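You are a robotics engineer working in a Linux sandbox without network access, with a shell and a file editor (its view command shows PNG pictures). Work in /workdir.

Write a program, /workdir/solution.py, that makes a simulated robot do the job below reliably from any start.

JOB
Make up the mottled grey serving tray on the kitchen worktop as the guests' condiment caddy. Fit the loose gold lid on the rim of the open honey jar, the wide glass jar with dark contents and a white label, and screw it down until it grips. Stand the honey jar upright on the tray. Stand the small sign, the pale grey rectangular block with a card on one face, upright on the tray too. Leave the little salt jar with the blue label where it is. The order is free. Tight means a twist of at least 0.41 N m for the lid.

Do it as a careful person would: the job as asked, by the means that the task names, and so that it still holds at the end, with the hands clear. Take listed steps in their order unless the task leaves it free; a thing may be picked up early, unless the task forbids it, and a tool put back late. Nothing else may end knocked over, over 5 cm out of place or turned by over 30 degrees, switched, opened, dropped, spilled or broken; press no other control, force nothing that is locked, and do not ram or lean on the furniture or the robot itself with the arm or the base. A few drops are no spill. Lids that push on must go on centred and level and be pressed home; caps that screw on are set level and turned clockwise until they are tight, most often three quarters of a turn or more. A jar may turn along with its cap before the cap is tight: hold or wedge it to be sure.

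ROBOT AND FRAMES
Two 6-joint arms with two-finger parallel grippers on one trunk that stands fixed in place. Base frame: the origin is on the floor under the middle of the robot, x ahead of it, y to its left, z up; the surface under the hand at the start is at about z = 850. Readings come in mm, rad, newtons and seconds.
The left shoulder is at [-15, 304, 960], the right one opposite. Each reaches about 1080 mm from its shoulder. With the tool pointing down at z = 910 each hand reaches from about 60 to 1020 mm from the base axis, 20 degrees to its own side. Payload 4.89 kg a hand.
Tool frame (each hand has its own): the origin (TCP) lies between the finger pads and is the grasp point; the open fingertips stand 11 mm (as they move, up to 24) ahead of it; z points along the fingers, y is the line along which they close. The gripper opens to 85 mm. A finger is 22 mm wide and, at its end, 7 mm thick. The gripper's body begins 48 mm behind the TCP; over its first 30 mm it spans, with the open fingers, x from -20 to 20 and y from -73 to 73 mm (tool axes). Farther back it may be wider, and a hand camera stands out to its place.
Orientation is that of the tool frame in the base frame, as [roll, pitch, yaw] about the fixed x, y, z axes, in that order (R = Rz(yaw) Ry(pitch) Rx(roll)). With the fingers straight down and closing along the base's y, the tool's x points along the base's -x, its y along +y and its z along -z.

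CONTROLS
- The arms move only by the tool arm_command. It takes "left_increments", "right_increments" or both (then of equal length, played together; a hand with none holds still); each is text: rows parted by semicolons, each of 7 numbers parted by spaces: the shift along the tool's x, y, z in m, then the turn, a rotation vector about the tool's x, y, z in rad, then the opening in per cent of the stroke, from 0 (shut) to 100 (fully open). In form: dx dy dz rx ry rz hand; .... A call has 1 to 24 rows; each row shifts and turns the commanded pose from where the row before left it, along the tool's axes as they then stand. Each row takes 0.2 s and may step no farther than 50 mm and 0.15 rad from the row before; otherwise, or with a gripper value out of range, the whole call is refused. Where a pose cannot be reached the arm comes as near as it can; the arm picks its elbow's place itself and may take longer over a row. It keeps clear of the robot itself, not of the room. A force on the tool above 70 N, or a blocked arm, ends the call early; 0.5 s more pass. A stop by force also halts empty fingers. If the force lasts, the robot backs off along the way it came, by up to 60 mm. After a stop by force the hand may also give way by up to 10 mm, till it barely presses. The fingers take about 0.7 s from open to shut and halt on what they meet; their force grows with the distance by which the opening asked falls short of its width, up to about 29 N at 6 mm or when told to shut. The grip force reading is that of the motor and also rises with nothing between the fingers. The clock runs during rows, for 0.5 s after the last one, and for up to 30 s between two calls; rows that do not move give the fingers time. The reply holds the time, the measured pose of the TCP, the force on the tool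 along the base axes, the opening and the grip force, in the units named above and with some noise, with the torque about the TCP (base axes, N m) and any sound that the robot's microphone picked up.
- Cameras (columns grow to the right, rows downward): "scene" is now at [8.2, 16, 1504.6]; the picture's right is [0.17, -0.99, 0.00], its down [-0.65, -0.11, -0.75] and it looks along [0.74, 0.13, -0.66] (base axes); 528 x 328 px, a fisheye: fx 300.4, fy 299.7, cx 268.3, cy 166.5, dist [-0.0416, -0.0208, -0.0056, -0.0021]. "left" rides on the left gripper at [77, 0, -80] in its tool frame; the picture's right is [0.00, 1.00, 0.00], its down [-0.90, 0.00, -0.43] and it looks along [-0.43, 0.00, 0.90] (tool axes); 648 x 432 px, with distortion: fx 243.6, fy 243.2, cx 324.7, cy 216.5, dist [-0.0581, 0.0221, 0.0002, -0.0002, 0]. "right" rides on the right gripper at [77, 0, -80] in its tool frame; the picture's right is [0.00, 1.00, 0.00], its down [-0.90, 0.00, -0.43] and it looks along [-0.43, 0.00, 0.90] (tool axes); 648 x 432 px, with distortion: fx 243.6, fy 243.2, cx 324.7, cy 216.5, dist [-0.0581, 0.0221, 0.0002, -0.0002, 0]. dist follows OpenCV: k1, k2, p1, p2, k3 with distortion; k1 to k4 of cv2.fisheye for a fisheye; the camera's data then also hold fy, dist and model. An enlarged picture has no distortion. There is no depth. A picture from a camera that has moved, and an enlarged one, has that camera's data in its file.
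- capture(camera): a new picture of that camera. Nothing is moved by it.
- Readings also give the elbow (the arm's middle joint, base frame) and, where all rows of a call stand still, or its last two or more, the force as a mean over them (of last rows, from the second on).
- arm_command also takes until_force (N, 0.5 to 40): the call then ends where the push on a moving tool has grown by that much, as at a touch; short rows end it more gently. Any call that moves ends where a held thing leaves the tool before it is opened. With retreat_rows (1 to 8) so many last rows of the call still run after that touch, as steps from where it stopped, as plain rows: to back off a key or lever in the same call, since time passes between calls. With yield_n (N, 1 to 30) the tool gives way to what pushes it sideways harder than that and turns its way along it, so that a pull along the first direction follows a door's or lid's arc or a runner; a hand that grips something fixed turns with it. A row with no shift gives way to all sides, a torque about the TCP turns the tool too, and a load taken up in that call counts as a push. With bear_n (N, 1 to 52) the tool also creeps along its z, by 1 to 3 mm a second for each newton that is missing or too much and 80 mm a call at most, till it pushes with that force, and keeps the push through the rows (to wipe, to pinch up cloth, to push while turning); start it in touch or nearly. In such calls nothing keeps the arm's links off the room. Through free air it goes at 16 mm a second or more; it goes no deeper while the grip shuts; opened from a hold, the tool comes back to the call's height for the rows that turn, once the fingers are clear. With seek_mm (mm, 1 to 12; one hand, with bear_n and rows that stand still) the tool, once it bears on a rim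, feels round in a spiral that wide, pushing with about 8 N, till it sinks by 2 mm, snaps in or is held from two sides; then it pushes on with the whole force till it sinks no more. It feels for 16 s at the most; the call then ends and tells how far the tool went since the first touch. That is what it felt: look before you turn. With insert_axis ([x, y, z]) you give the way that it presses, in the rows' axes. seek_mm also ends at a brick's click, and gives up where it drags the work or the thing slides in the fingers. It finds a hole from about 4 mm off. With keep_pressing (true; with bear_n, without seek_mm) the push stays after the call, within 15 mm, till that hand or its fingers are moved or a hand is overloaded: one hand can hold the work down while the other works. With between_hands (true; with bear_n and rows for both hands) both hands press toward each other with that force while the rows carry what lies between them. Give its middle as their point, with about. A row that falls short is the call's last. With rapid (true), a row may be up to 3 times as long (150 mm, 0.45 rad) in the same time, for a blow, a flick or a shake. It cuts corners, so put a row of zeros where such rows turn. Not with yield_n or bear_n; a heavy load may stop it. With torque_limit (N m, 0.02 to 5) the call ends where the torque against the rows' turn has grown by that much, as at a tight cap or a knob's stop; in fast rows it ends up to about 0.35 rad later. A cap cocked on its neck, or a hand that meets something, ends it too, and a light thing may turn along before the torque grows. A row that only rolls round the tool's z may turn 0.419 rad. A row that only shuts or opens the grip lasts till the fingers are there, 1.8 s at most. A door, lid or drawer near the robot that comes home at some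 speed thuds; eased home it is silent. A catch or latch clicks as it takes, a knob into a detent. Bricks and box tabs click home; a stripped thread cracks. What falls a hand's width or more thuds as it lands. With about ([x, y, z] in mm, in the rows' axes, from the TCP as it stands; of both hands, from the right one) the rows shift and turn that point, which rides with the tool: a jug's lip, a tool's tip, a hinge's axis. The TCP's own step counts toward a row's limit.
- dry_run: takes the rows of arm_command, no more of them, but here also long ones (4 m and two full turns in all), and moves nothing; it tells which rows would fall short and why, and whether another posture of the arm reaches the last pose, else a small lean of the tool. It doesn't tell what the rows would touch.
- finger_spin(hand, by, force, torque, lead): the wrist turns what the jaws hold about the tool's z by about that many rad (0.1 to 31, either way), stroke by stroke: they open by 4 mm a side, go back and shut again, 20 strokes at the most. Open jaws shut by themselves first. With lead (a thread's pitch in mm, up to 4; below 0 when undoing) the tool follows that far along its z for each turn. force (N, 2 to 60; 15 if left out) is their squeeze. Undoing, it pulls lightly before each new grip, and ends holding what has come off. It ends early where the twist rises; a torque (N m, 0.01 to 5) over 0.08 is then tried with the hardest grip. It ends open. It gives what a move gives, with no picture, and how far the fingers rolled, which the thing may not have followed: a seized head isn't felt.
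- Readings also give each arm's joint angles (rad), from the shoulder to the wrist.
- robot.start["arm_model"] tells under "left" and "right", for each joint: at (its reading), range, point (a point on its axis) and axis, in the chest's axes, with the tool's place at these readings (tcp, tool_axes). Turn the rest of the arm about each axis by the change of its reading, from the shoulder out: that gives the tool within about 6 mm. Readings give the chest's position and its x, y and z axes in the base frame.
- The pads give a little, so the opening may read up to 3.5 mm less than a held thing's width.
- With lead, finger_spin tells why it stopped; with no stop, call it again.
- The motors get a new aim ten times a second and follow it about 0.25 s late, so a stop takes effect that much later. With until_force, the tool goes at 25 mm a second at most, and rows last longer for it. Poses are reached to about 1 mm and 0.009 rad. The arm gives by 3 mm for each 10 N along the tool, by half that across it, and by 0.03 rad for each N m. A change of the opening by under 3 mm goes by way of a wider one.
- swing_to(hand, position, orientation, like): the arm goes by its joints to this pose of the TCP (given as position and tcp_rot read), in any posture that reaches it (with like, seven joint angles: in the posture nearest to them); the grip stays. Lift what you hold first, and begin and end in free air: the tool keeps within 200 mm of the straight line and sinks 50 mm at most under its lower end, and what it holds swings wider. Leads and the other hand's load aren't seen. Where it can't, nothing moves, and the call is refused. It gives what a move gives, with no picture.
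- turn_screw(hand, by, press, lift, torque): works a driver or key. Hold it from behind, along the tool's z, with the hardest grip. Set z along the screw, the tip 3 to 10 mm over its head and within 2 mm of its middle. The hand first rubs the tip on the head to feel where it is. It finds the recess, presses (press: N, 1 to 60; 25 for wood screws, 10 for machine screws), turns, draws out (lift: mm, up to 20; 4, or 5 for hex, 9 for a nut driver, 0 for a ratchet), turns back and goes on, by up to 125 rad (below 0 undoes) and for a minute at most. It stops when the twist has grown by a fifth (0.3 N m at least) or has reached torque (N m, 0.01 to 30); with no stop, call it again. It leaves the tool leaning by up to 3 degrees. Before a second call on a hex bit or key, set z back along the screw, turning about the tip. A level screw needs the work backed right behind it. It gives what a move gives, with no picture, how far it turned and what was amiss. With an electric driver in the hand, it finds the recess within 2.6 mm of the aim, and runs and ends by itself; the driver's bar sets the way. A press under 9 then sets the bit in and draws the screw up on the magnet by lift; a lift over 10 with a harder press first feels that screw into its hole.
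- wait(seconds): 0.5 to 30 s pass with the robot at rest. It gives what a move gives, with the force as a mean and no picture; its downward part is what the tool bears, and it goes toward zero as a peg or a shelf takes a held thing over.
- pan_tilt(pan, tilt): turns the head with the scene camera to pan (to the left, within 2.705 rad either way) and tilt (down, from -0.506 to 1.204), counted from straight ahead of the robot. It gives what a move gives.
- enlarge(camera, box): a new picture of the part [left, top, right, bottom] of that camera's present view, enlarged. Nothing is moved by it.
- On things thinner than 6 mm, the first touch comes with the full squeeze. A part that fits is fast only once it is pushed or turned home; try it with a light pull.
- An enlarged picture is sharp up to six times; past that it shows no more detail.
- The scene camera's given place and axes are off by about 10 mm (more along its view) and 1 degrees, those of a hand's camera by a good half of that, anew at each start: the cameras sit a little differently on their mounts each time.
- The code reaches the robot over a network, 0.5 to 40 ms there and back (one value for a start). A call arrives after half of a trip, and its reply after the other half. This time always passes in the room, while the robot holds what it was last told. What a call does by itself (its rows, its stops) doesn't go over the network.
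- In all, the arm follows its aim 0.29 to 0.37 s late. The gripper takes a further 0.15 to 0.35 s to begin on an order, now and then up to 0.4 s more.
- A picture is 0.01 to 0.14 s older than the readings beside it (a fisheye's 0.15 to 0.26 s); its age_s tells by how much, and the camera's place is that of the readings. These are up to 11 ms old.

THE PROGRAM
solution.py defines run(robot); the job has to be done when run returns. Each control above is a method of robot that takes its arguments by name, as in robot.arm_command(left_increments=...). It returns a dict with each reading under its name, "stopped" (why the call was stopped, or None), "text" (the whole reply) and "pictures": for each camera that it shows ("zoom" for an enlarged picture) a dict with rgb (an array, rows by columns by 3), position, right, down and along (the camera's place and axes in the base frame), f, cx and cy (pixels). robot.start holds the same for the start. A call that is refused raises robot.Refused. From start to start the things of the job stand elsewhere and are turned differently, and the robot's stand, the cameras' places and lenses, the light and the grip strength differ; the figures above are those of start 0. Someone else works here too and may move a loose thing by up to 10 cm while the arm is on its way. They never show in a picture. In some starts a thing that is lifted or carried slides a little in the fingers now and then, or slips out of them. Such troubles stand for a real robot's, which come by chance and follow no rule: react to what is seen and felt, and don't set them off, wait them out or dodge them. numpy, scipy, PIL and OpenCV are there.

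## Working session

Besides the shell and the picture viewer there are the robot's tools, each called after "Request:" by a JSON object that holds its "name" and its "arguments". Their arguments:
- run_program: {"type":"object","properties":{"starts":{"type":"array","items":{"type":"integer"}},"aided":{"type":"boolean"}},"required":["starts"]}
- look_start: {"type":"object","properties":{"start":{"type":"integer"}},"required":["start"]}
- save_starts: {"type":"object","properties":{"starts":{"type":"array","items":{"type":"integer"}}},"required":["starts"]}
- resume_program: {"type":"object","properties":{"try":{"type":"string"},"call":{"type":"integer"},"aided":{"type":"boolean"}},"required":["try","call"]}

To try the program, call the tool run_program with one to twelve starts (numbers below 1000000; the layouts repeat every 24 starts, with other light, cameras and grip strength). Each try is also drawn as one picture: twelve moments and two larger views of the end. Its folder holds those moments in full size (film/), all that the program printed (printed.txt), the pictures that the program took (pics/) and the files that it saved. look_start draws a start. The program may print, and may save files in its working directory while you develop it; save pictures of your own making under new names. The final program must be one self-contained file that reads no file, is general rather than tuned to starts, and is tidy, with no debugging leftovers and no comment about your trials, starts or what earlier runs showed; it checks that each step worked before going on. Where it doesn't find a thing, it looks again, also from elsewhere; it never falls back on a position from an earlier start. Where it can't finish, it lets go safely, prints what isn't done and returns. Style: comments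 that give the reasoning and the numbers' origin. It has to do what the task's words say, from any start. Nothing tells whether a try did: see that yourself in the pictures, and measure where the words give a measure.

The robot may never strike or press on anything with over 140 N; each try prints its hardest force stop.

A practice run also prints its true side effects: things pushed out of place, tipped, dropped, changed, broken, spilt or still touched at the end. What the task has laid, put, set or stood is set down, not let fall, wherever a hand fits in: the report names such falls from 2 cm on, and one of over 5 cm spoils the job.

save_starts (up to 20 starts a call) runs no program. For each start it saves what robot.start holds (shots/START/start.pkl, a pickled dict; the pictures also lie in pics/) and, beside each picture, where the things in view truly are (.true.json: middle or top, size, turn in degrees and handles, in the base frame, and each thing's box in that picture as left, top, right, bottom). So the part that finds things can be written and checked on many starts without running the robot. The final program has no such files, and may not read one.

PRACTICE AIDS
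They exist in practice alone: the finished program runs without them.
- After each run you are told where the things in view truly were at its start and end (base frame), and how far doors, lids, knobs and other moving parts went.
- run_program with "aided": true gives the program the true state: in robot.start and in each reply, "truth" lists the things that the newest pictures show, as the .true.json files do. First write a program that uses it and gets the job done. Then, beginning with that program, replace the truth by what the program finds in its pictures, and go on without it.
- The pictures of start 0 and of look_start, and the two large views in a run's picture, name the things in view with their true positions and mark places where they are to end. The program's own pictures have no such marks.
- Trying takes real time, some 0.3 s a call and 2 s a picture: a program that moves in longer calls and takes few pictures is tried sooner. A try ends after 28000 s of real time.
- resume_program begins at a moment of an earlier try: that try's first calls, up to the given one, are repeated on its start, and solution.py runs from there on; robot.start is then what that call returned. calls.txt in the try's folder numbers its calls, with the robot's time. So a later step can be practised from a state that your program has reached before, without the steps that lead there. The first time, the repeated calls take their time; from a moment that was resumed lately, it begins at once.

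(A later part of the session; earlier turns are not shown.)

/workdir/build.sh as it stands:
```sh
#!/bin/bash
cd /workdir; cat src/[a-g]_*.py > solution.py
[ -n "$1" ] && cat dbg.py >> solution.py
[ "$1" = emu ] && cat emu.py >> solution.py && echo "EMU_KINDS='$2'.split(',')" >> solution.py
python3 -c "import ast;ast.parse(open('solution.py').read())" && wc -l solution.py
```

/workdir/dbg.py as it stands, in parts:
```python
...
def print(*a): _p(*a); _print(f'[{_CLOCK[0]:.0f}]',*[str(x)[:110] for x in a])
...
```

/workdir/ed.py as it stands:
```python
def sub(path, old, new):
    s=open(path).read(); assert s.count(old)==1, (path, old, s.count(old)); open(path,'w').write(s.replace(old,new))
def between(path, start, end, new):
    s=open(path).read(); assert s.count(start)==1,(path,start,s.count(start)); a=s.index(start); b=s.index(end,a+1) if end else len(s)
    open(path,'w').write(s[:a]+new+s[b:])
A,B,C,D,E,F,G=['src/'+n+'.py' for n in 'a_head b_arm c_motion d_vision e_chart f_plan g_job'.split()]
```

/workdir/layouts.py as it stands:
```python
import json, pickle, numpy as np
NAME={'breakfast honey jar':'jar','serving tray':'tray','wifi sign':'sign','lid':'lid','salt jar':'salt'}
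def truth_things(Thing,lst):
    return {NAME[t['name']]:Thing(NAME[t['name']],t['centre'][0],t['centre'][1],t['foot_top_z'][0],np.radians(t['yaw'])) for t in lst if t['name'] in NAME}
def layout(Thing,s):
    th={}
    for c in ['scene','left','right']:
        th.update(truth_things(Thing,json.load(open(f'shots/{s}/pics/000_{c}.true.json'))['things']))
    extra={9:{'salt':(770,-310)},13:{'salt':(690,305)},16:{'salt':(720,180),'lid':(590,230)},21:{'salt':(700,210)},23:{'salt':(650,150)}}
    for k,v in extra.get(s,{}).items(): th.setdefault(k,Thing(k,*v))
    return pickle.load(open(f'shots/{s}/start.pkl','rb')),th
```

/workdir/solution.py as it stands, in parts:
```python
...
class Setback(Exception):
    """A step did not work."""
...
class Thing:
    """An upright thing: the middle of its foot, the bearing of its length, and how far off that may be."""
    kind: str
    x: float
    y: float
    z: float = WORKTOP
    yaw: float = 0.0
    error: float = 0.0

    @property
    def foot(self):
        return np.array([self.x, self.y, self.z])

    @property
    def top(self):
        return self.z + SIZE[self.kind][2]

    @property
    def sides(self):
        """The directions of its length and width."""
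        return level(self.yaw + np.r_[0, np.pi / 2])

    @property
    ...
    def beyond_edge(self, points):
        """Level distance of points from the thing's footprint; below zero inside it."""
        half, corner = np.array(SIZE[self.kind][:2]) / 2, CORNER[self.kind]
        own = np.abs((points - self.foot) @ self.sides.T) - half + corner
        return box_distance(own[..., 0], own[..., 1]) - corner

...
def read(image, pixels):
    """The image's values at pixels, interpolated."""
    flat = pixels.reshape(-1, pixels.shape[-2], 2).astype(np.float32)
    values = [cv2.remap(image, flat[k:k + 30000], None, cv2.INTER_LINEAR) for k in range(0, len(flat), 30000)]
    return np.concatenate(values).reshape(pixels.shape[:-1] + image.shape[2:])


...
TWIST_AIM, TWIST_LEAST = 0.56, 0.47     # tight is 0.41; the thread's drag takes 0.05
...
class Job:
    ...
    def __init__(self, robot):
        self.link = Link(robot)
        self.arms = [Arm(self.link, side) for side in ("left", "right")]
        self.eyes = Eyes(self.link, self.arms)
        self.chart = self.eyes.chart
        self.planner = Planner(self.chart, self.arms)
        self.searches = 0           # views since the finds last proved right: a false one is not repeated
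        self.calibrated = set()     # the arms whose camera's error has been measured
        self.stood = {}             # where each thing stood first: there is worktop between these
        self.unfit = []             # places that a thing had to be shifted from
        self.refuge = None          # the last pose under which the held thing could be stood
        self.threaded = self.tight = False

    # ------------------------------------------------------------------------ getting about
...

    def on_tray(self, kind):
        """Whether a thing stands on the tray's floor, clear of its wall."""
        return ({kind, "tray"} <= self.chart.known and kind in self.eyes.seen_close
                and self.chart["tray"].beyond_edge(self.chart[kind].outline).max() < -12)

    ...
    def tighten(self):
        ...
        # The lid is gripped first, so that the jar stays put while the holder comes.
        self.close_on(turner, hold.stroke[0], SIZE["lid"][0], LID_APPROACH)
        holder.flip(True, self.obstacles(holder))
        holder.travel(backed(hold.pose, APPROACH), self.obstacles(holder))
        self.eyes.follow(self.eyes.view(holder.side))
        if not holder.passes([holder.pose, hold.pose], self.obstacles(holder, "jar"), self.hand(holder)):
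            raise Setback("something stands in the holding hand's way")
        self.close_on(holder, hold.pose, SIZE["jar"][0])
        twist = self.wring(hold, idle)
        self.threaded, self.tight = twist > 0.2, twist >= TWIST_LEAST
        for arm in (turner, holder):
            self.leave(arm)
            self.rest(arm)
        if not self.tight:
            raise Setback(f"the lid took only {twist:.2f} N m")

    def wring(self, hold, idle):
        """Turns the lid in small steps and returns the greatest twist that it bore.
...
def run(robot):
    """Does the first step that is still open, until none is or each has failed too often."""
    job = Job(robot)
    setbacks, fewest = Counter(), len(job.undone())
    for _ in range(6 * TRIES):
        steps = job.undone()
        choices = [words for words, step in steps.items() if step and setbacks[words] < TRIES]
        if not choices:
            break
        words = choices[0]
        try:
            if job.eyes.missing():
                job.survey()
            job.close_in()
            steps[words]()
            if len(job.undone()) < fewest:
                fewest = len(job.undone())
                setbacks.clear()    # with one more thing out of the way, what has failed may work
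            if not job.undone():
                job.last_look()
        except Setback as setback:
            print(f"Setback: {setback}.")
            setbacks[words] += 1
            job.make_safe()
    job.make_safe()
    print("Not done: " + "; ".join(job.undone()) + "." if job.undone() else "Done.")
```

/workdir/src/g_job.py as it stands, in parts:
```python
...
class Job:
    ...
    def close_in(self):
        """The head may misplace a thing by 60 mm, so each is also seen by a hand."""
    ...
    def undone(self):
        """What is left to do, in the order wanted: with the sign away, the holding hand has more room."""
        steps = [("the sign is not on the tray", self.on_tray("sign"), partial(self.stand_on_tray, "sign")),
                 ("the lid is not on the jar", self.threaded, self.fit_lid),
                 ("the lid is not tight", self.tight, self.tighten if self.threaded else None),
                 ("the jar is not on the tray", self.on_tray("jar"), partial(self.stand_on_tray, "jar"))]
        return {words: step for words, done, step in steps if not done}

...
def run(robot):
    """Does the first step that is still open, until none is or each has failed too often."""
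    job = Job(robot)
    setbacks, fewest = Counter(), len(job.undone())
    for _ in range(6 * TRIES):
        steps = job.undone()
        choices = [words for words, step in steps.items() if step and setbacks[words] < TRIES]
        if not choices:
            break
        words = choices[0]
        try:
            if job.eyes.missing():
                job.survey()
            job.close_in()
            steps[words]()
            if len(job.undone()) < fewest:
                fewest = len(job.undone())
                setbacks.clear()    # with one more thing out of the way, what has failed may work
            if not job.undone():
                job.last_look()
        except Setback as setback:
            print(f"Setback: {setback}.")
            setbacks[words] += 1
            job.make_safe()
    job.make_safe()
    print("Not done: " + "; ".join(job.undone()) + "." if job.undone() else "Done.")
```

View /workdir/runs/024_start106/film.png

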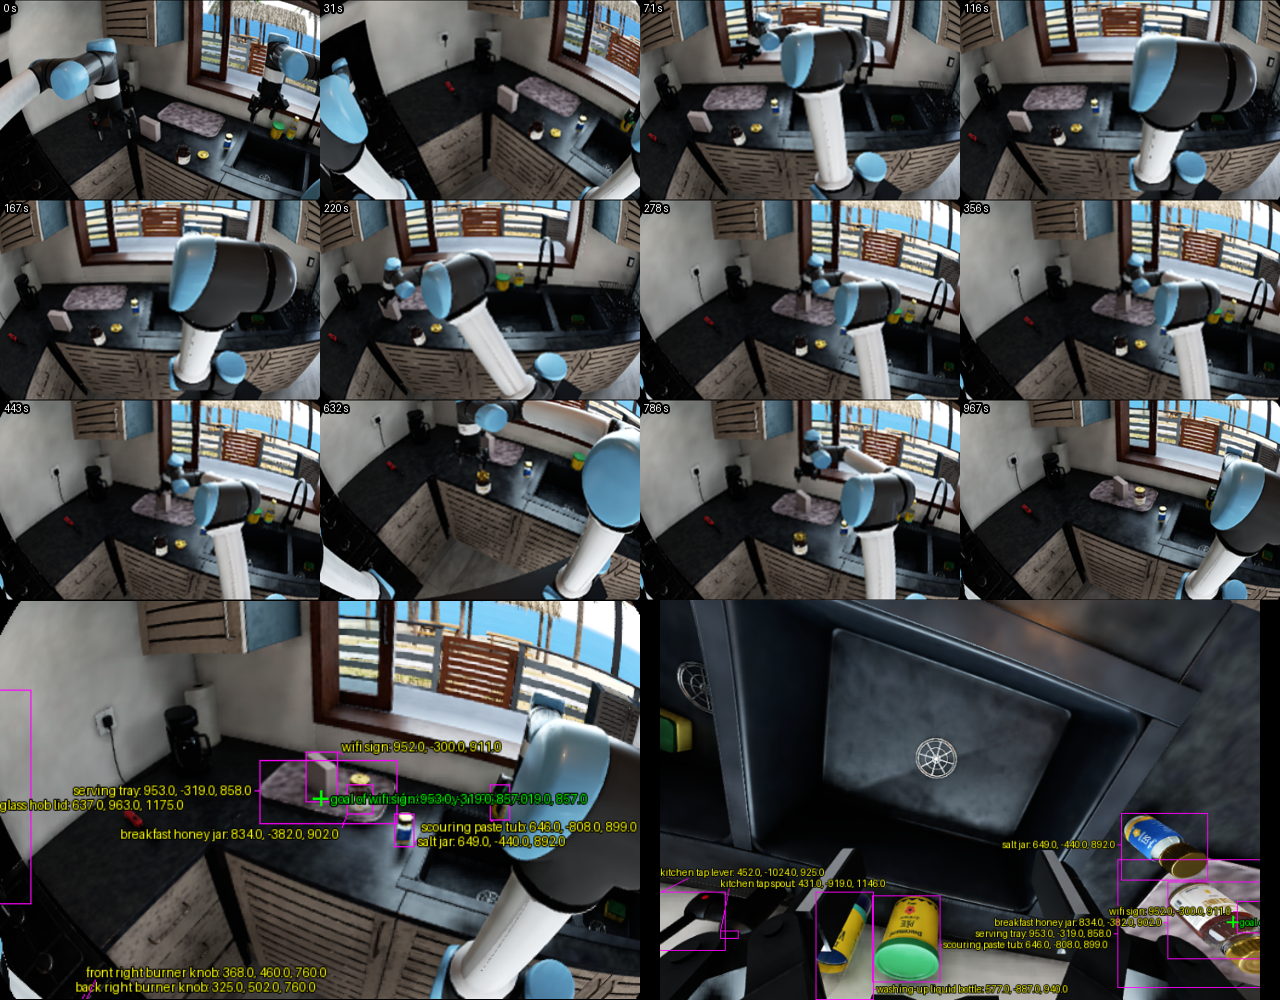

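```bash
cd /workdir && python3 - <<'EOF'
from ed import *
sub(G,"""            job.close_in()
            steps[words]()
""","""            job.close_in()
            if words in job.undone():   # what was stood in a setback may prove to stand well
                steps[words]()
""")
EOF
./build.sh; cat runs/024_start101/printed.txt; awk '{print $1,$2,$4}' runs/024_start101/calls.txt | sed -n 255,345p | tr '\n' ';'; ls runs/024_start101/pics | grep png | tail -22 | tr '\n' ' '
```

```text
1866 solution.py
Setback: the sign was held up on its way.
Setback: the place for the jar does not stay free.
Setback: the jar has slipped out of the fingers.
Setback: the place for the jar does not stay free.
Done.
255 500.2 pan_tilt;256 501.2 wait;257 501.2 enlarge;258 503.4 arm_command;259 504.4 arm_command;260 506.9 wait;261 507.9 wait;262 507.9 capture;263 509.3 pan_tilt;264 510.3 wait;265 510.3 enlarge;266 512.6 arm_command;267 513.5 arm_command;268 516.0 wait;269 517.0 wait;270 517.1 capture;271 518.5 pan_tilt;272 519.5 wait;273 519.5 enlarge;274 524.4 arm_command;275 525.6 arm_command;276 527.6 arm_command;277 528.4 arm_command;278 529.2 arm_command;279 533.1 arm_command;280 536.9 arm_command;281 537.9 wait;282 537.9 capture;283 542.9 arm_command;284 543.9 wait;285 543.9 capture;286 547.4 wait;287 548.4 arm_command;288 553.4 arm_command;289 555.2 arm_command;290 557.5 arm_command;291 558.9 arm_command;292 560.1 arm_command;293 561.5 arm_command;294 563.5 arm_command;295 564.3 arm_command;296 565.1 arm_command;297 566.4 arm_command;298 570.0 arm_command;299 573.6 arm_command;300 574.6 wait;301 574.7 capture;302 579.4 arm_command;303 580.4 wait;304 580.4 capture;305 584.0 wait;306 585.0 arm_command;307 590.0 arm_command;308 591.8 arm_command;309 593.0 arm_command;310 594.0 arm_command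;311 596.5 wait;312 597.5 wait;313 597.5 capture;314 598.9 pan_tilt;315 599.9 wait;316 599.9 enlarge;317 602.1 arm_command;318 603.1 arm_command;319 605.6 wait;320 606.6 wait;321 606.6 capture;322 607.9 pan_tilt;323 608.9 wait;324 608.9 enlarge;325 611.2 arm_command;326 612.2 arm_command;327 614.7 wait;328 615.7 wait;329 615.7 capture;330 617.1 pan_tilt;331 618.1 wait;332 618.1 enlarge;333 623.0 arm_command;334 624.1 arm_command;335 626.1 arm_command;336 626.9 arm_command;337 627.7 arm_command;338 631.6 arm_command;339 636.1 arm_command;340 637.1 wait;341 637.1 capture;342 642.8 arm_command;343 643.8 wait;344 643.8 capture;345 647.3 wait;292_right.png 295_zoom.png 300_right.png 303_zoom.png 308_right.png 311_zoom.png 321_right.png 324_right.png 341_right.png 344_right.png 354_right.png 357_zoom.png 362_right.png 365_zoom.png 371_right.png 374_zoom.png 383_right.png 386_right.png 397_right.png 400_zoom.png 405_right.png 409_zoom.png 
```

View /workdir/runs/024_start101/film.png

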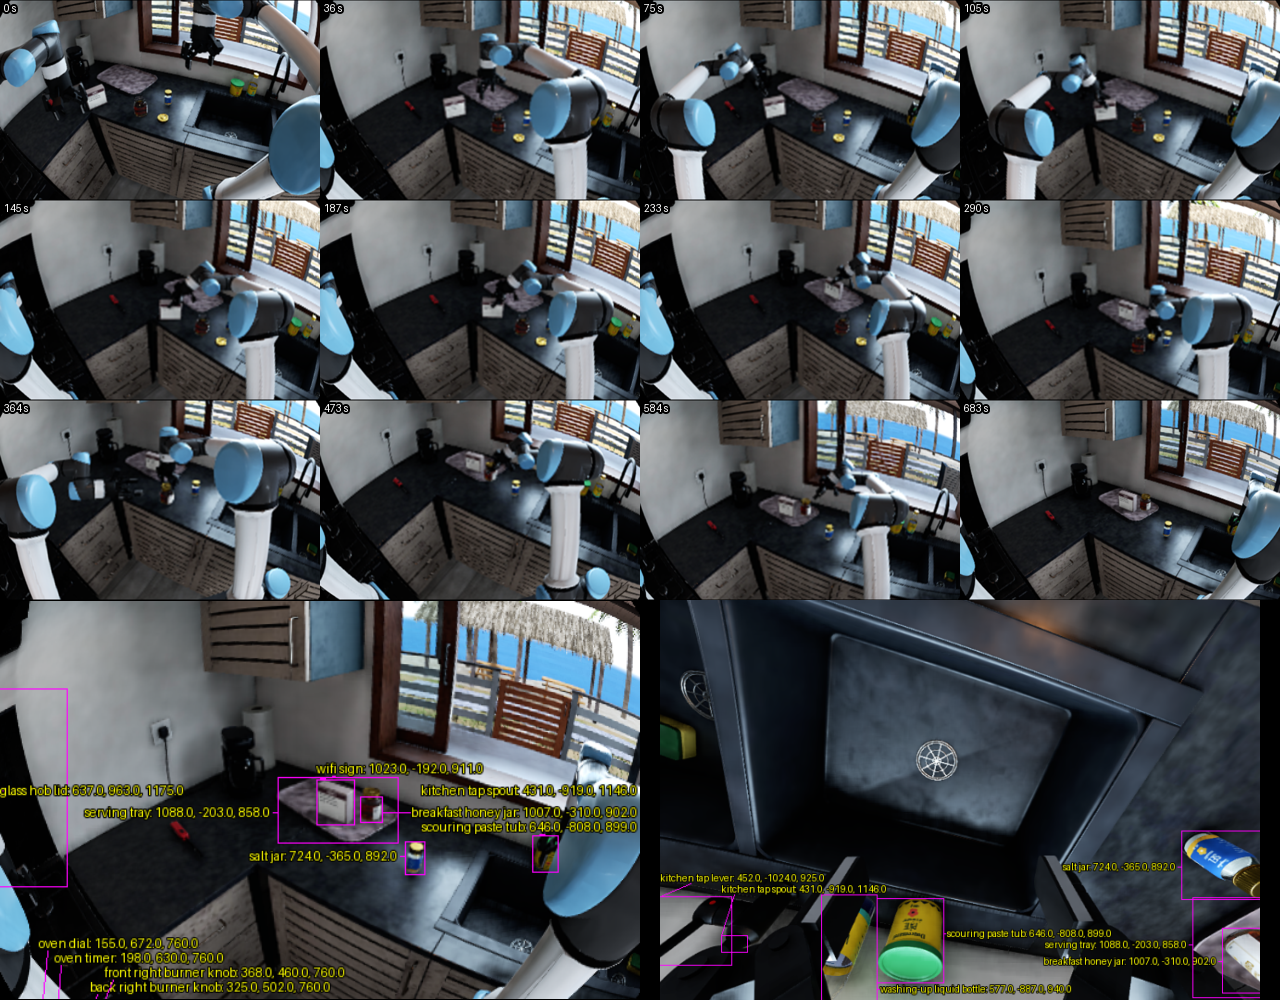

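```bash
cd /workdir && python3 - <<'EOF'
from ed import *
sub(G,"""        self.threaded = self.tight = False
""","""        self.threaded = False       # whether the lid has caught on its thread
        self.twist = 0.0            # the greatest that the lid has borne
""")
sub(G,"""        twist = self.wring(hold, idle)
        self.threaded, self.tight = twist > 0.2, twist >= TWIST_LEAST
""","""        self.twist = self.wring(hold, idle)
        self.threaded = self.twist > 0.2    # a lid that turns freely has to be fitted anew
""")
sub(G,"""        if not self.tight:
            raise Setback(f"the lid took only {twist:.2f} N m")
""","""        if not self.tight:
            raise Setback(f"the lid took only {self.twist:.2f} N m")
""")
sub(G,'''    def on_tray(self, kind):
        """Whether a thing stands''','''    @property
    def tight(self):
        return self.twist >= TWIST_LEAST

    def on_tray(self, kind):
        """Whether a thing stands''')
sub(G,'''    print("Not done: " + "; ".join(job.undone()) + "." if job.undone() else "Done.")''',
'''    if job.undone():
        print(f"Not done: {'; '.join(job.undone())}.")
    else:
        print(f"Done; the lid was tightened to {job.twist:.2f} N m.")''')
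EOF
./build.sh; grep -n "tight\b" solution.py; export OMP_NUM_THREADS=1; (python3 fake.py ms 7 0 6 2>&1 | cut -c1-250) & python3 fake.py ms 7 18 24 2>&1 | cut -c1-250; wait; md5sum solution.py
```

```text
1874 solution.py
390:            tight = (1.5 * ramp(room, ROOMY, 0) ** 2 + 0.5 * ramp(spare, 25, 0)
392:            cost[left] = np.where(room >= CLEAR, np.maximum(cost[left], tight), np.inf)
420:        # A hand that stands tight already may still leave, as long as it comes no closer.
1142:    Costs only rank choices that are all possible. A tight spot costs 1, and so do 1 rad of
1361:TWIST_AIM, TWIST_LEAST = 0.56, 0.47     # tight is 0.41; the thread's drag takes 0.05
1627:    def tight(self):
1748:        """Holds the jar with one hand and turns the lid tight with the other."""
1779:        if not self.tight:
1810:                 ("the lid is not tight", self.tight, self.tighten if self.threaded else None),
 0/7 m46 t269 cpu14 ['moved salt to 690,-365 @199'] {'the sign has sunk in the fingers.': 1, 'Done; the lid was tightened to 0.57 N m.': 1}
 1/7 m26 t225 cpu13 ['moved jar to 740,-260 @185'] {'the sign has sunk in the fingers.': 1, 'the jar has sunk in the fingers.': 1, 'Done; the lid was tightened to 0.57 N m.': 1}
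 2/7 m45 t359 cpu16 ['moved lid to 655,-366 @148'] {'the sign has sunk in the fingers.': 4, 'the jar has sunk in the fingers.': 1, 'Done; the lid was tightened to 0.57 N m.': 1}
 3/7 m46 t368 cpu18 ['moved salt to 788,-356 @139'] {'the sign has sunk in the fingers.': 3, 'the jar has sunk in the fingers.': 1, 'Done; the lid was tightened to 0.57 N m.': 1}
 4/7 m49 t202 cpu8 ['moved salt to 657,-389 @199'] {'Done; the lid was tightened to 0.57 N m.': 1}
 5/7 m45 t302 cpu15 ['moved salt to 707,-299 @94'] {'the jar has sunk in the fingers.': 3, 'Done; the lid was tightened to 0.57 N m.': 1}
18/7 m46 t349 cpu19 ['moved lid to 558,-300 @93'] {'the sign has sunk in the fingers.': 1, 'the jar has sunk in the fingers.': 4, 'Done; the lid was tightened to 0.57 N m.': 1}
19/7 m46 t267 cpu11 ['moved jar to 743,-164 @42'] {'the jar has sunk in the fingers.': 2, 'Done; the lid was tightened to 0.57 N m.': 1}
20/7 m28 t279 cpu23 ['moved salt to 637,-407 @60'] {'the sign has sunk in the fingers.': 3, 'Done; the lid was tightened to 0.57 N m.': 1}
21/7 m52 t202 cpu21 ['moved salt to 623,222 @198'] {'the jar has sunk in the fingers.': 1, 'Done; the lid was tightened to 0.57 N m.': 1}
22/7 m58 t276 cpu26 ['moved salt to 650,133 @191'] {'the jar has sunk in the fingers.': 2, 'Done; the lid was tightened to 0.57 N m.': 1}
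23/7 m56 t207 cpu34 ['moved lid to 556,154 @48'] {'the sign has sunk in the fingers.': 1, 'Done; the lid was tightened to 0.57 N m.': 1}
3d376a79bf40d897a4c7af082b1afda5  solution.py
```

Request:
{"name": "run_program", "arguments": {"starts": [112,113,114,115,116,117,118,119,120,121,122,123]}}

```text
start 112: the program ran to its end; ended at 388 s after 226 calls; force stops 0; side effects: none; picture: runs/025_start112/film.png
truly, at the start (base frame, mm): breakfast honey jar middle [694.0, 412.0, 898.0], turned -65.0 degrees; serving tray middle [896.0, 480.0, 858.0], turned 3.0 degrees; wifi sign middle [606.0, 566.0, 907.0], turned 59.0 degrees; lid middle [590.0, 230.0, 857.0], turned 0.0 degrees; salt jar middle [766.0, 180.0, 892.0], turned 0.0 degrees
truly, at the end (base frame, mm): breakfast honey jar middle [856.0, 370.0, 902.0], turned -120.0 degrees; serving tray middle [896.0, 480.0, 858.0], turned 3.0 degrees; wifi sign middle [878.0, 489.0, 911.0], turned 45.0 degrees
truly, parts that move: lighter trigger slides from 0 (shut) to 3 (open) mm: -0 at the start, -0 to -0 on the way, -0 at the end; pan cupboard door turns from 0 (shut) to 88 (open) degrees: 0 at the start, 0 to 0 on the way, 0 at the end; kitchen tap spout turns from 0 (shut) to 60 (open) degrees: 0 at the start, 0 to 0 on the way, 0 at the end
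Done; the lid was tightened to 0.57 N m.

start 113: the program ran to its end; ended at 395 s after 213 calls; force stops 0; side effects: none; picture: runs/025_start113/film.png
truly, at the start (base frame, mm): breakfast honey jar middle [761.0, -153.0, 898.0], turned 38.0 degrees; serving tray middle [1054.0, -218.0, 858.0], turned -42.0 degrees; wifi sign middle [885.0, -135.0, 907.0], turned -132.0 degrees; lid middle [615.0, -290.0, 857.0], turned -45.0 degrees; salt jar middle [750.0, -339.0, 892.0], turned -45.0 degrees
truly, at the end (base frame, mm): breakfast honey jar middle [1006.0, -340.0, 902.0], turned -30.0 degrees; serving tray middle [1054.0, -218.0, 858.0], turned -42.0 degrees; wifi sign middle [1003.0, -212.0, 911.0], turned -136.0 degrees; lid middle [576.0, -887.0, 1019.0], turned -115.0 degrees; scouring paste tub middle [646.0, -808.0, 899.0], turned -115.0 degrees; kitchen tap spout middle [431.0, -919.0, 1146.0], turned to 0.0 degrees (shut 0.0, open 60.0); washing-up liquid bottle middle [576.0, -887.0, 940.0], turned -115.0 degrees; back right burner knob middle [325.0, 502.0, 760.0], turned to 0.0 degrees (shut 0.0, open 160.0); front right burner knob middle [368.0, 460.0, 760.0], turned to 0.0 degrees (shut 0.0, open 160.0); glass hob lid middle [637.0, 962.0, 1175.0], turned to 90.0 degrees (shut 0.0, open 90.0); oven dial middle [156.0, 672.0, 760.0], turned to 0.0 degrees (shut 0.0, open 190.0); kitchen tap lever middle [452.0, -1024.0, 925.0], turned to -0.0 degrees (shut 0.0, open 40.0); salt jar middle [750.0, -339.0, 892.0], turned -45.0 degrees
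truly, parts that move: back right burner knob turns from 0 (shut) to 160 (open) degrees: 0 at the start, 0 to 0 on the way, 0 at the end; back left burner knob turns from 0 (shut) to 160 (open) degrees: 0 at the start, 0 to 0 on the way, 0 at the end; front right burner knob turns from 0 (shut) to 160 (open) degrees: 0 at the start, 0 to 0 on the way, 0 at the end; front left burner knob turns from 0 (shut) to 160 (open) degrees: 0 at the start, 0 to 0 on the way, 0 at the end; oven timer turns from 0 (shut) to 200 (open) degrees: 0 at the start, 0 to 0 on the way, 0 at the end; glass hob lid turns from 0 (shut) to 90 (open) degrees: 90 at the start, 90 to 90 on the way, 90 at the end; oven dial turns from 0 (shut) to 190 (open) degrees: 0 at the start, 0 to 0 on the way, 0 at the end; kitchen tap spout turns from 0 (shut) to 60 (open) degrees: 0 at the start, 0 to 0 on the way, 0 at the end
Done; the lid was tightened to 0.58 N m.

start 114: the program ran to its end; ended at 446 s after 252 calls; force stops 0; side effects: none; picture: runs/025_start114/film.png
truly, at the start (base frame, mm): breakfast honey jar middle [733.0, -215.0, 898.0], turned -118.0 degrees; serving tray middle [1041.0, -232.0, 858.0], turned -42.0 degrees; wifi sign middle [877.0, -78.0, 907.0], turned 78.0 degrees; salt jar middle [737.0, -352.0, 892.0], turned -45.0 degrees; lid middle [615.0, -290.0, 857.0], turned -45.0 degrees; scouring paste tub middle [646.0, -808.0, 899.0], turned -115.0 degrees
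truly, at the end (base frame, mm): breakfast honey jar middle [986.0, -358.0, 902.0], turned -174.0 degrees; serving tray middle [1041.0, -232.0, 858.0], turned -42.0 degrees; wifi sign middle [988.0, -223.0, 911.0], turned 61.0 degrees; lid middle [576.0, -887.0, 1019.0], turned -115.0 degrees; scouring paste tub middle [646.0, -808.0, 899.0], turned -115.0 degrees; kitchen tap spout middle [431.0, -919.0, 1146.0], turned to 0.0 degrees (shut 0.0, open 60.0); washing-up liquid bottle middle [576.0, -887.0, 940.0], turned -115.0 degrees; back right burner knob middle [325.0, 502.0, 760.0], turned to 0.0 degrees (shut 0.0, open 160.0); front right burner knob middle [368.0, 460.0, 760.0], turned to 0.0 degrees (shut 0.0, open 160.0); glass hob lid middle [637.0, 962.0, 1175.0], turned to 90.0 degrees (shut 0.0, open 90.0); oven dial middle [156.0, 672.0, 760.0], turned to 0.0 degrees (shut 0.0, open 190.0); kitchen tap lever middle [452.0, -1024.0, 925.0], turned to -0.0 degrees (shut 0.0, open 40.0); salt jar middle [737.0, -352.0, 892.0], turned -45.0 degrees
truly, parts that move: back right burner knob turns from 0 (shut) to 160 (open) degrees: 0 at the start, 0 to 0 on the way, 0 at the end; back left burner knob turns from 0 (shut) to 160 (open) degrees: 0 at the start, 0 to 0 on the way, 0 at the end; front right burner knob turns from 0 (shut) to 160 (open) degrees: 0 at the start, 0 to 0 on the way, 0 at the end; glass hob lid turns from 0 (shut) to 90 (open) degrees: 90 at the start, 90 to 90 on the way, 90 at the end; oven dial turns from 0 (shut) to 190 (open) degrees: 0 at the start, 0 to 0 on the way, 0 at the end; lighter trigger slides from 0 (shut) to 3 (open) mm: -0 at the start, -0 to -0 on the way, -0 at the end; front left burner knob turns from 0 (shut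) to 160 (open) degrees: 0 at the start, 0 to 0 on the way, 0 at the end; oven timer turns from 0 (shut) to 200 (open) degrees: 0 at the start, 0 to 0 on the way, 0 at the end
Setback: the sign was held up on its way.
Done; the lid was tightened to 0.57 N m.

start 115: the program ran to its end; ended at 374 s after 213 calls; force stops 0; side effects: none; picture: runs/025_start115/film.png
truly, at the start (base frame, mm): breakfast honey jar middle [694.0, -140.0, 898.0], turned -92.0 degrees; serving tray middle [1072.0, -229.0, 858.0], turned -37.0 degrees; wifi sign middle [883.0, -37.0, 907.0], turned 39.0 degrees; lid middle [615.0, -290.0, 857.0], turned -45.0 degrees; salt jar middle [767.0, -321.0, 892.0], turned -45.0 degrees
truly, at the end (base frame, mm): breakfast honey jar middle [1029.0, -359.0, 902.0], turned -158.0 degrees; serving tray middle [1072.0, -229.0, 858.0], turned -37.0 degrees; wifi sign middle [1022.0, -223.0, 911.0], turned 45.0 degrees; lid middle [577.0, -887.0, 1019.0], turned -115.0 degrees; scouring paste tub middle [646.0, -808.0, 899.0], turned -115.0 degrees; kitchen tap spout middle [431.0, -919.0, 1146.0], turned to 0.0 degrees (shut 0.0, open 60.0); washing-up liquid bottle middle [577.0, -887.0, 940.0], turned -115.0 degrees; back right burner knob middle [325.0, 502.0, 760.0], turned to 0.0 degrees (shut 0.0, open 160.0); front right burner knob middle [368.0, 460.0, 760.0], turned to 0.0 degrees (shut 0.0, open 160.0); glass hob lid middle [637.0, 963.0, 1175.0], turned to 90.0 degrees (shut 0.0, open 90.0); oven dial middle [155.0, 672.0, 760.0], turned to 0.0 degrees (shut 0.0, open 190.0); kitchen tap lever middle [452.0, -1024.0, 925.0], turned to -0.0 degrees (shut 0.0, open 40.0)
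truly, parts that move: back right burner knob turns from 0 (shut) to 160 (open) degrees: 0 at the start, 0 to 0 on the way, 0 at the end; front right burner knob turns from 0 (shut) to 160 (open) degrees: 0 at the start, 0 to 0 on the way, 0 at the end; back left burner knob turns from 0 (shut) to 160 (open) degrees: 0 at the start, 0 to 0 on the way, 0 at the end; front left burner knob turns from 0 (shut) to 160 (open) degrees: 0 at the start, 0 to 0 on the way, 0 at the end; oven timer turns from 0 (shut) to 200 (open) degrees: 0 at the start, 0 to 0 on the way, 0 at the end; glass hob lid turns from 0 (shut) to 90 (open) degrees: 90 at the start, 90 to 90 on the way, 90 at the end; oven dial turns from 0 (shut) to 190 (open) degrees: 0 at the start, 0 to 0 on the way, 0 at the end; kitchen tap spout turns from 0 (shut) to 60 (open) degrees: 0 at the start, 0 to 0 on the way, 0 at the end
Done; the lid was tightened to 0.59 N m.

start 116: the program ran to its end; ended at 481 s after 267 calls; force stops 0; side effects: none; picture: runs/025_start116/film.png
truly, at the start (base frame, mm): breakfast honey jar middle [722.0, -128.0, 898.0], turned 112.0 degrees; serving tray middle [991.0, -301.0, 858.0], turned 142.0 degrees; wifi sign middle [887.0, 55.0, 907.0], turned 102.0 degrees; salt jar middle [699.0, -390.0, 892.0], turned -45.0 degrees; lid middle [615.0, -290.0, 857.0], turned -45.0 degrees; scouring paste tub middle [646.0, -808.0, 899.0], turned -115.0 degrees
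truly, at the end (base frame, mm): breakfast honey jar middle [925.0, -338.0, 902.0], turned 48.0 degrees; serving tray middle [991.0, -301.0, 858.0], turned 142.0 degrees; wifi sign middle [998.0, -217.0, 911.0], turned 60.0 degrees; lid middle [576.0, -887.0, 1019.0], turned -115.0 degrees; scouring paste tub middle [646.0, -808.0, 899.0], turned -115.0 degrees; kitchen tap spout middle [431.0, -919.0, 1146.0], turned to 0.0 degrees (shut 0.0, open 60.0); washing-up liquid bottle middle [576.0, -887.0, 940.0], turned -115.0 degrees; back right burner knob middle [325.0, 502.0, 760.0], turned to 0.0 degrees (shut 0.0, open 160.0); front right burner knob middle [368.0, 460.0, 760.0], turned to 0.0 degrees (shut 0.0, open 160.0); salt jar middle [699.0, -390.0, 892.0], turned -45.0 degrees; oven timer middle [198.0, 629.0, 760.0], turned to 0.0 degrees (shut 0.0, open 200.0); glass hob lid middle [637.0, 962.0, 1175.0], turned to 90.0 degrees (shut 0.0, open 90.0); oven dial middle [156.0, 672.0, 760.0], turned to 0.0 degrees (shut 0.0, open 190.0); kitchen tap lever middle [452.0, -1024.0, 925.0], turned to -0.0 degrees (shut 0.0, open 40.0)
truly, parts that move: back right burner knob turns from 0 (shut) to 160 (open) degrees: 0 at the start, 0 to 0 on the way, 0 at the end; back left burner knob turns from 0 (shut) to 160 (open) degrees: 0 at the start, 0 to 0 on the way, 0 at the end; front right burner knob turns from 0 (shut) to 160 (open) degrees: 0 at the start, 0 to 0 on the way, 0 at the end; front left burner knob turns from 0 (shut) to 160 (open) degrees: 0 at the start, 0 to 0 on the way, 0 at the end; oven timer turns from 0 (shut) to 200 (open) degrees: 0 at the start, 0 to 0 on the way, 0 at the end; glass hob lid turns from 0 (shut) to 90 (open) degrees: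 90 at the start, 90 to 90 on the way, 90 at the end; oven dial turns from 0 (shut) to 190 (open) degrees: 0 at the start, 0 to 0 on the way, 0 at the end; lighter trigger slides from 0 (shut) to 3 (open) mm: -0 at the start, -0 to -0 on the way, -0 at the end
Setback: the lid has slipped out of the fingers.
Done; the lid was tightened to 0.59 N m.

start 117: the program ran to its end; ended at 397 s after 213 calls; force stops 0; side effects: none; picture: runs/025_start117/film.png
truly, at the start (base frame, mm): breakfast honey jar middle [604.0, 360.0, 898.0], turned -127.0 degrees; serving tray middle [874.0, 493.0, 858.0], turned 7.0 degrees; wifi sign middle [598.0, 476.0, 907.0], turned -14.0 degrees; lid middle [590.0, 230.0, 857.0], turned 0.0 degrees
truly, at the end (base frame, mm): breakfast honey jar middle [845.0, 360.0, 902.0], turned -177.0 degrees; serving tray middle [874.0, 493.0, 858.0], turned 7.0 degrees; wifi sign middle [863.0, 442.0, 911.0], turned -15.0 degrees
truly, parts that move: lighter trigger slides from 0 (shut) to 3 (open) mm: -0 at the start, -0 to -0 on the way, -0 at the end; pan cupboard door turns from 0 (shut) to 88 (open) degrees: 0 at the start, 0 to 0 on the way, 0 at the end; kitchen tap spout turns from 0 (shut) to 60 (open) degrees: 0 at the start, 0 to 0 on the way, 0 at the end
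Setback: the sign was held up on its way.
Done; the lid was tightened to 0.58 N m.

start 118: the program ran to its end; ended at 443 s after 249 calls; force stops 0; side effects: none; picture: runs/025_start118/film.png
truly, at the start (base frame, mm): breakfast honey jar middle [686.0, 276.0, 898.0], turned -53.0 degrees; serving tray middle [825.0, 563.0, 858.0], turned 175.0 degrees; wifi sign middle [626.0, 643.0, 907.0], turned 84.0 degrees; lid middle [590.0, 230.0, 857.0], turned 0.0 degrees; salt jar middle [669.0, 180.0, 892.0], turned 0.0 degrees
truly, at the end (base frame, mm): breakfast honey jar middle [809.0, 676.0, 902.0], turned -78.0 degrees; serving tray middle [825.0, 563.0, 858.0], turned 175.0 degrees; wifi sign middle [775.0, 500.0, 911.0], turned 75.0 degrees; lid middle [809.0, 676.0, 947.0], turned -133.0 degrees
truly, parts that move: lighter trigger slides from 0 (shut) to 3 (open) mm: -0 at the start, -0 to -0 on the way, -0 at the end; coffee maker lid turns from 0 (shut) to 85 (open) degrees: -0 at the start, -0 to -0 on the way, -0 at the end; coffee maker switch turns from 0 (shut) to 36 (open) degrees: -0 at the start, -0 to -0 on the way, -0 at the end; pan cupboard door turns from 0 (shut) to 88 (open) degrees: 0 at the start, 0 to 0 on the way, 0 at the end; kitchen tap spout turns from 0 (shut) to 60 (open) degrees: 0 at the start, 0 to 0 on the way, 0 at the end
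Done; the lid was tightened to 0.63 N m.

start 119: the program ran to its end; ended at 375 s after 217 calls; force stops 0; side effects: none; picture: runs/025_start119/film.png
truly, at the start (base frame, mm): breakfast honey jar middle [549.0, 423.0, 898.0], turned -131.0 degrees; serving tray middle [794.0, 485.0, 858.0], turned -177.0 degrees; wifi sign middle [518.0, 626.0, 907.0], turned -129.0 degrees; lid middle [590.0, 230.0, 857.0], turned 0.0 degrees
truly, at the end (base frame, mm): breakfast honey jar middle [754.0, 373.0, 902.0], turned 162.0 degrees; serving tray middle [794.0, 485.0, 858.0], turned -177.0 degrees; wifi sign middle [776.0, 534.0, 911.0], turned -150.0 degrees; lid middle [754.0, 373.0, 947.0], turned 66.0 degrees
truly, parts that move: lighter trigger slides from 0 (shut) to 3 (open) mm: -0 at the start, -0 to -0 on the way, -0 at the end; top kitchen drawer slides from 0 (shut) to 390 (open) mm: 0 at the start, 0 to 0 on the way, 0 at the end; pan cupboard door turns from 0 (shut) to 88 (open) degrees: 0 at the start, 0 to 0 on the way, 0 at the end; kitchen tap spout turns from 0 (shut) to 60 (open) degrees: 0 at the start, 0 to 0 on the way, 0 at the end; kitchen tap lever turns from 0 (shut) to 40 (open) degrees: -0 at the start, -0 to -0 on the way, -0 at the end
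Done; the lid was tightened to 0.70 N m.

start 120: the program ran to its end; ended at 437 s after 241 calls; force stops 0; side effects: none; picture: runs/025_start120/film.png
truly, at the start (base frame, mm): breakfast honey jar middle [716.0, -174.0, 898.0], turned -50.0 degrees; serving tray middle [1051.0, -221.0, 858.0], turned -42.0 degrees; wifi sign middle [903.0, -2.0, 907.0], turned -78.0 degrees; salt jar middle [747.0, -342.0, 892.0], turned -45.0 degrees; lid middle [615.0, -290.0, 857.0], turned -45.0 degrees; lid middle [576.0, -887.0, 1019.0], turned -115.0 degrees; scouring paste tub middle [646.0, -808.0, 899.0], turned -115.0 degrees
truly, at the end (base frame, mm): breakfast honey jar middle [998.0, -347.0, 902.0], turned -114.0 degrees; serving tray middle [1051.0, -221.0, 858.0], turned -42.0 degrees; wifi sign middle [985.0, -230.0, 911.0], turned -119.0 degrees; scouring paste tub middle [646.0, -808.0, 899.0], turned -115.0 degrees; kitchen tap spout middle [431.0, -919.0, 1146.0], turned to 0.0 degrees (shut 0.0, open 60.0); washing-up liquid bottle middle [576.0, -887.0, 940.0], turned -115.0 degrees; back right burner knob middle [325.0, 502.0, 760.0], turned to 0.0 degrees (shut 0.0, open 160.0); front right burner knob middle [368.0, 460.0, 760.0], turned to 0.0 degrees (shut 0.0, open 160.0); glass hob lid middle [637.0, 962.0, 1175.0], turned to 90.0 degrees (shut 0.0, open 90.0); oven dial middle [156.0, 672.0, 760.0], turned to 0.0 degrees (shut 0.0, open 190.0); kitchen tap lever middle [452.0, -1024.0, 925.0], turned to -0.0 degrees (shut 0.0, open 40.0); salt jar middle [747.0, -342.0, 892.0], turned -45.0 degrees
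truly, parts that move: back right burner knob turns from 0 (shut) to 160 (open) degrees: 0 at the start, 0 to 0 on the way, 0 at the end; back left burner knob turns from 0 (shut) to 160 (open) degrees: 0 at the start, 0 to 0 on the way, 0 at the end; front right burner knob turns from 0 (shut) to 160 (open) degrees: 0 at the start, 0 to 0 on the way, 0 at the end; front left burner knob turns from 0 (shut) to 160 (open) degrees: 0 at the start, 0 to 0 on the way, 0 at the end; oven timer turns from 0 (shut) to 200 (open) degrees: 0 at the start, 0 to 0 on the way, 0 at the end; glass hob lid turns from 0 (shut) to 90 (open) degrees: 90 at the start, 90 to 90 on the way, 90 at the end; oven dial turns from 0 (shut) to 190 (open) degrees: 0 at the start, 0 to 0 on the way, 0 at the end; lighter trigger slides from 0 (shut) to 3 (open) mm: -0 at the start, -0 to -0 on the way, -0 at the end
Done; the lid was tightened to 0.57 N m.

start 121: the program ran to its end; ended at 362 s after 205 calls; force stops 0; side effects: none; picture: runs/025_start121/film.png
truly, at the start (base frame, mm): breakfast honey jar middle [700.0, -341.0, 898.0], turned -58.0 degrees; serving tray middle [994.0, -244.0, 858.0], turned -40.0 degrees; wifi sign middle [808.0, -106.0, 907.0], turned -177.0 degrees; salt jar middle [704.0, -449.0, 892.0], turned -45.0 degrees; lid middle [577.0, -887.0, 1019.0], turned -115.0 degrees; lid middle [615.0, -290.0, 857.0], turned -45.0 degrees; scouring paste tub middle [646.0, -808.0, 899.0], turned -115.0 degrees; washing-up liquid bottle middle [577.0, -887.0, 940.0], turned -115.0 degrees
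truly, at the end (base frame, mm): breakfast honey jar middle [887.0, -300.0, 902.0], turned -140.0 degrees; serving tray middle [994.0, -244.0, 858.0], turned -40.0 degrees; wifi sign middle [987.0, -227.0, 911.0], turned 180.0 degrees; lid middle [577.0, -887.0, 1019.0], turned -115.0 degrees; scouring paste tub middle [646.0, -808.0, 899.0], turned -115.0 degrees; kitchen tap spout middle [431.0, -919.0, 1146.0], turned to 0.0 degrees (shut 0.0, open 60.0); washing-up liquid bottle middle [577.0, -887.0, 940.0], turned -115.0 degrees; back right burner knob middle [325.0, 502.0, 760.0], turned to 0.0 degrees (shut 0.0, open 160.0); front right burner knob middle [368.0, 460.0, 760.0], turned to 0.0 degrees (shut 0.0, open 160.0); salt jar middle [704.0, -449.0, 892.0], turned -45.0 degrees; glass hob lid middle [637.0, 963.0, 1175.0], turned to 90.0 degrees (shut 0.0, open 90.0); oven dial middle [155.0, 672.0, 760.0], turned to 0.0 degrees (shut 0.0, open 190.0); kitchen tap lever middle [452.0, -1024.0, 925.0], turned to -0.0 degrees (shut 0.0, open 40.0)
truly, parts that move: back right burner knob turns from 0 (shut) to 160 (open) degrees: 0 at the start, 0 to 0 on the way, 0 at the end; front right burner knob turns from 0 (shut) to 160 (open) degrees: 0 at the start, 0 to 0 on the way, 0 at the end; back left burner knob turns from 0 (shut) to 160 (open) degrees: 0 at the start, 0 to 0 on the way, 0 at the end; front left burner knob turns from 0 (shut) to 160 (open) degrees: 0 at the start, 0 to 0 on the way, 0 at the end; oven timer turns from 0 (shut) to 200 (open) degrees: 0 at the start, 0 to 0 on the way, 0 at the end; glass hob lid turns from 0 (shut) to 90 (open) degrees: 90 at the start, 90 to 90 on the way, 90 at the end; oven dial turns from 0 (shut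) to 190 (open) degrees: 0 at the start, 0 to 0 on the way, 0 at the end; pan cupboard door turns from 0 (shut) to 88 (open) degrees: 0 at the start, 0 to 0 on the way, 0 at the end
Done; the lid was tightened to 0.61 N m.

start 122: the program ran to its end; ended at 408 s after 241 calls; force stops 0; side effects: none; picture: runs/025_start122/film.png
truly, at the start (base frame, mm): breakfast honey jar middle [858.0, -177.0, 898.0], turned -36.0 degrees; serving tray middle [1072.0, -257.0, 858.0], turned 128.0 degrees; wifi sign middle [916.0, -23.0, 907.0], turned -107.0 degrees; lid middle [651.0, -325.0, 857.0], turned -45.0 degrees; salt jar middle [783.0, -376.0, 892.0], turned -45.0 degrees
truly, at the end (base frame, mm): breakfast honey jar middle [1000.0, -373.0, 902.0], turned -114.0 degrees; serving tray middle [1072.0, -257.0, 858.0], turned 128.0 degrees; wifi sign middle [1022.0, -242.0, 911.0], turned -136.0 degrees; back left burner knob middle [318.0, 509.0, 760.0], turned to 0.0 degrees (shut 0.0, open 160.0); back right burner knob middle [361.0, 467.0, 760.0], turned to 0.0 degrees (shut 0.0, open 160.0); lid middle [612.0, -923.0, 1019.0], turned -115.0 degrees; kitchen tap spout middle [466.0, -954.0, 1146.0], turned to 0.0 degrees (shut 0.0, open 60.0); scouring paste tub middle [681.0, -844.0, 899.0], turned -115.0 degrees; front right burner knob middle [403.0, 424.0, 760.0], turned to 0.0 degrees (shut 0.0, open 160.0); washing-up liquid bottle middle [612.0, -923.0, 940.0], turned -115.0 degrees; glass hob lid middle [672.0, 927.0, 1175.0], turned to 90.0 degrees (shut 0.0, open 90.0); salt jar middle [783.0, -376.0, 892.0], turned -45.0 degrees
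truly, parts that move: back left burner knob turns from 0 (shut) to 160 (open) degrees: 0 at the start, 0 to 0 on the way, 0 at the end; back right burner knob turns from 0 (shut) to 160 (open) degrees: 0 at the start, 0 to 0 on the way, 0 at the end; front left burner knob turns from 0 (shut) to 160 (open) degrees: 0 at the start, 0 to 0 on the way, 0 at the end; front right burner knob turns from 0 (shut) to 160 (open) degrees: 0 at the start, 0 to 0 on the way, 0 at the end; oven timer turns from 0 (shut) to 200 (open) degrees: 0 at the start, 0 to 0 on the way, 0 at the end; oven dial turns from 0 (shut) to 190 (open) degrees: 0 at the start, 0 to 0 on the way, 0 at the end; glass hob lid turns from 0 (shut) to 90 (open) degrees: 90 at the start, 90 to 90 on the way, 90 at the end; lighter trigger slides from 0 (shut) to 3 (open) mm: -0 at the start, -0 to -0 on the way, -0 at the end
Done; the lid was tightened to 0.58 N m.

start 123: the program ran to its end; ended at 451 s after 248 calls; force stops 0; side effects: none; picture: runs/025_start123/film.png
truly, at the start (base frame, mm): breakfast honey jar middle [890.0, -155.0, 898.0], turned -154.0 degrees; serving tray middle [1078.0, -272.0, 858.0], turned -41.0 degrees; wifi sign middle [952.0, 31.0, 907.0], turned -171.0 degrees; lid middle [651.0, -254.0, 857.0], turned -45.0 degrees; salt jar middle [818.0, -270.0, 892.0], turned -45.0 degrees
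truly, at the end (base frame, mm): breakfast honey jar middle [1042.0, -383.0, 902.0], turned 151.0 degrees; serving tray middle [1078.0, -272.0, 858.0], turned -41.0 degrees; wifi sign middle [1047.0, -285.0, 911.0], turned 180.0 degrees; kitchen tap spout middle [467.0, -883.0, 1146.0], turned to 0.0 degrees (shut 0.0, open 60.0); lid middle [612.0, -852.0, 1019.0], turned -115.0 degrees; washing-up liquid bottle middle [612.0, -852.0, 940.0], turned -115.0 degrees; back right burner knob middle [361.0, 538.0, 760.0], turned to 0.0 degrees (shut 0.0, open 160.0); scouring paste tub middle [681.0, -773.0, 899.0], turned -115.0 degrees; front right burner knob middle [403.0, 495.0, 760.0], turned to 0.0 degrees (shut 0.0, open 160.0); kitchen tap lever middle [488.0, -989.0, 925.0], turned to -0.0 degrees (shut 0.0, open 40.0); oven dial middle [191.0, 707.0, 760.0], turned to 0.0 degrees (shut 0.0, open 190.0)
truly, parts that move: back right burner knob turns from 0 (shut) to 160 (open) degrees: 0 at the start, 0 to 0 on the way, 0 at the end; back left burner knob turns from 0 (shut) to 160 (open) degrees: 0 at the start, 0 to 0 on the way, 0 at the end; front right burner knob turns from 0 (shut) to 160 (open) degrees: 0 at the start, 0 to 0 on the way, 0 at the end; front left burner knob turns from 0 (shut) to 160 (open) degrees: 0 at the start, 0 to 0 on the way, 0 at the end; oven timer turns from 0 (shut) to 200 (open) degrees: 0 at the start, 0 to 0 on the way, 0 at the end; kitchen tap spout turns from 0 (shut) to 60 (open) degrees: 0 at the start, 0 to 0 on the way, 0 at the end; kitchen tap lever turns from 0 (shut) to 40 (open) degrees: -0 at the start, -0 to -0 on the way, -0 at the end; oven dial turns from 0 (shut) to 190 (open) degrees: 0 at the start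, 0 to 0 on the way, 0 at the end
Done; the lid was tightened to 0.58 N m.
```

```bash
cd /workdir && cat > ends.py <<'EOF'
import sys,glob,cv2,numpy as np
ims=[]
for d in sorted(glob.glob(f'runs/{sys.argv[1]}_start*')):
    f=sorted(glob.glob(d+'/pics/*_zoom.png'))[-1]; im=cv2.imread(f); h,w=im.shape[:2]
    im=cv2.resize(im[int(h*.2):int(h*.72),int(w*.2):int(w*.8)],(480,328),interpolation=cv2.INTER_CUBIC)
    cv2.putText(im,d.split('start')[1],(5,22),0,.7,(0,255,255),2); ims.append(im)
while len(ims)%4: ims.append(0*ims[0])
cv2.imwrite('/tmp/ends.png',np.vstack([np.hstack(ims[k:k+4]) for k in range(0,len(ims),4)]))
EOF
python3 ends.py 025; python3 - <<'EOF'
exec(open('/workdir/solution.py').read())
R={112:((856,370),(896,480,3),(878,489,45)),113:((1006,-340),(1054,-218,-42),(1003,-212,-136)),114:((986,-358),(1041,-232,-42),(988,-223,61)),115:((1029,-359),(1072,-229,-37),(1022,-223,45)),116:((925,-338),(991,-301,142),(998,-217,60)),117:((845,360),(874,493,7),(863,442,-15)),118:((809,676),(825,563,175),(775,500,75)),119:((754,373),(794,485,-177),(776,534,-150)),120:((998,-347),(1051,-221,-42),(985,-230,-119)),121:((887,-300),(994,-244,-40),(987,-227,180)),122:((1000,-373),(1072,-257,128),(1022,-242,-136)),123:((1042,-383),(1078,-272,-41),(1047,-285,180))}
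for s,(j,t,g) in R.items():
    T=Thing('tray',t[0],t[1],yaw=np.radians(t[2])); J=Thing('jar',*j); S=Thing('sign',g[0],g[1],yaw=np.radians(g[2]))
    print(s,'inside the tray edge by: jar %.0f sign %.0f; gap between %.0f'%(-T.beyond_edge(J.outline).max(),-T.beyond_edge(S.outline).max(),S.beyond_edge(J.outline).min()))
EOF
```

```text
112 inside the tray edge by: jar 49 sign 55; gap between 28
113 inside the tray edge by: jar 50 sign 64; gap between 44
114 inside the tray edge by: jar 45 sign 52; gap between 39
115 inside the tray edge by: jar 46 sign 58; gap between 52
116 inside the tray edge by: jar 66 sign 56; gap between 46
117 inside the tray edge by: jar 47 sign 50; gap between 30
118 inside the tray edge by: jar 64 sign 56; gap between 85
119 inside the tray edge by: jar 49 sign 52; gap between 81
120 inside the tray edge by: jar 47 sign 54; gap between 26
121 inside the tray edge by: jar 50 sign 55; gap between 32
122 inside the tray edge by: jar 47 sign 61; gap between 41
123 inside the tray edge by: jar 50 sign 57; gap between 43
```

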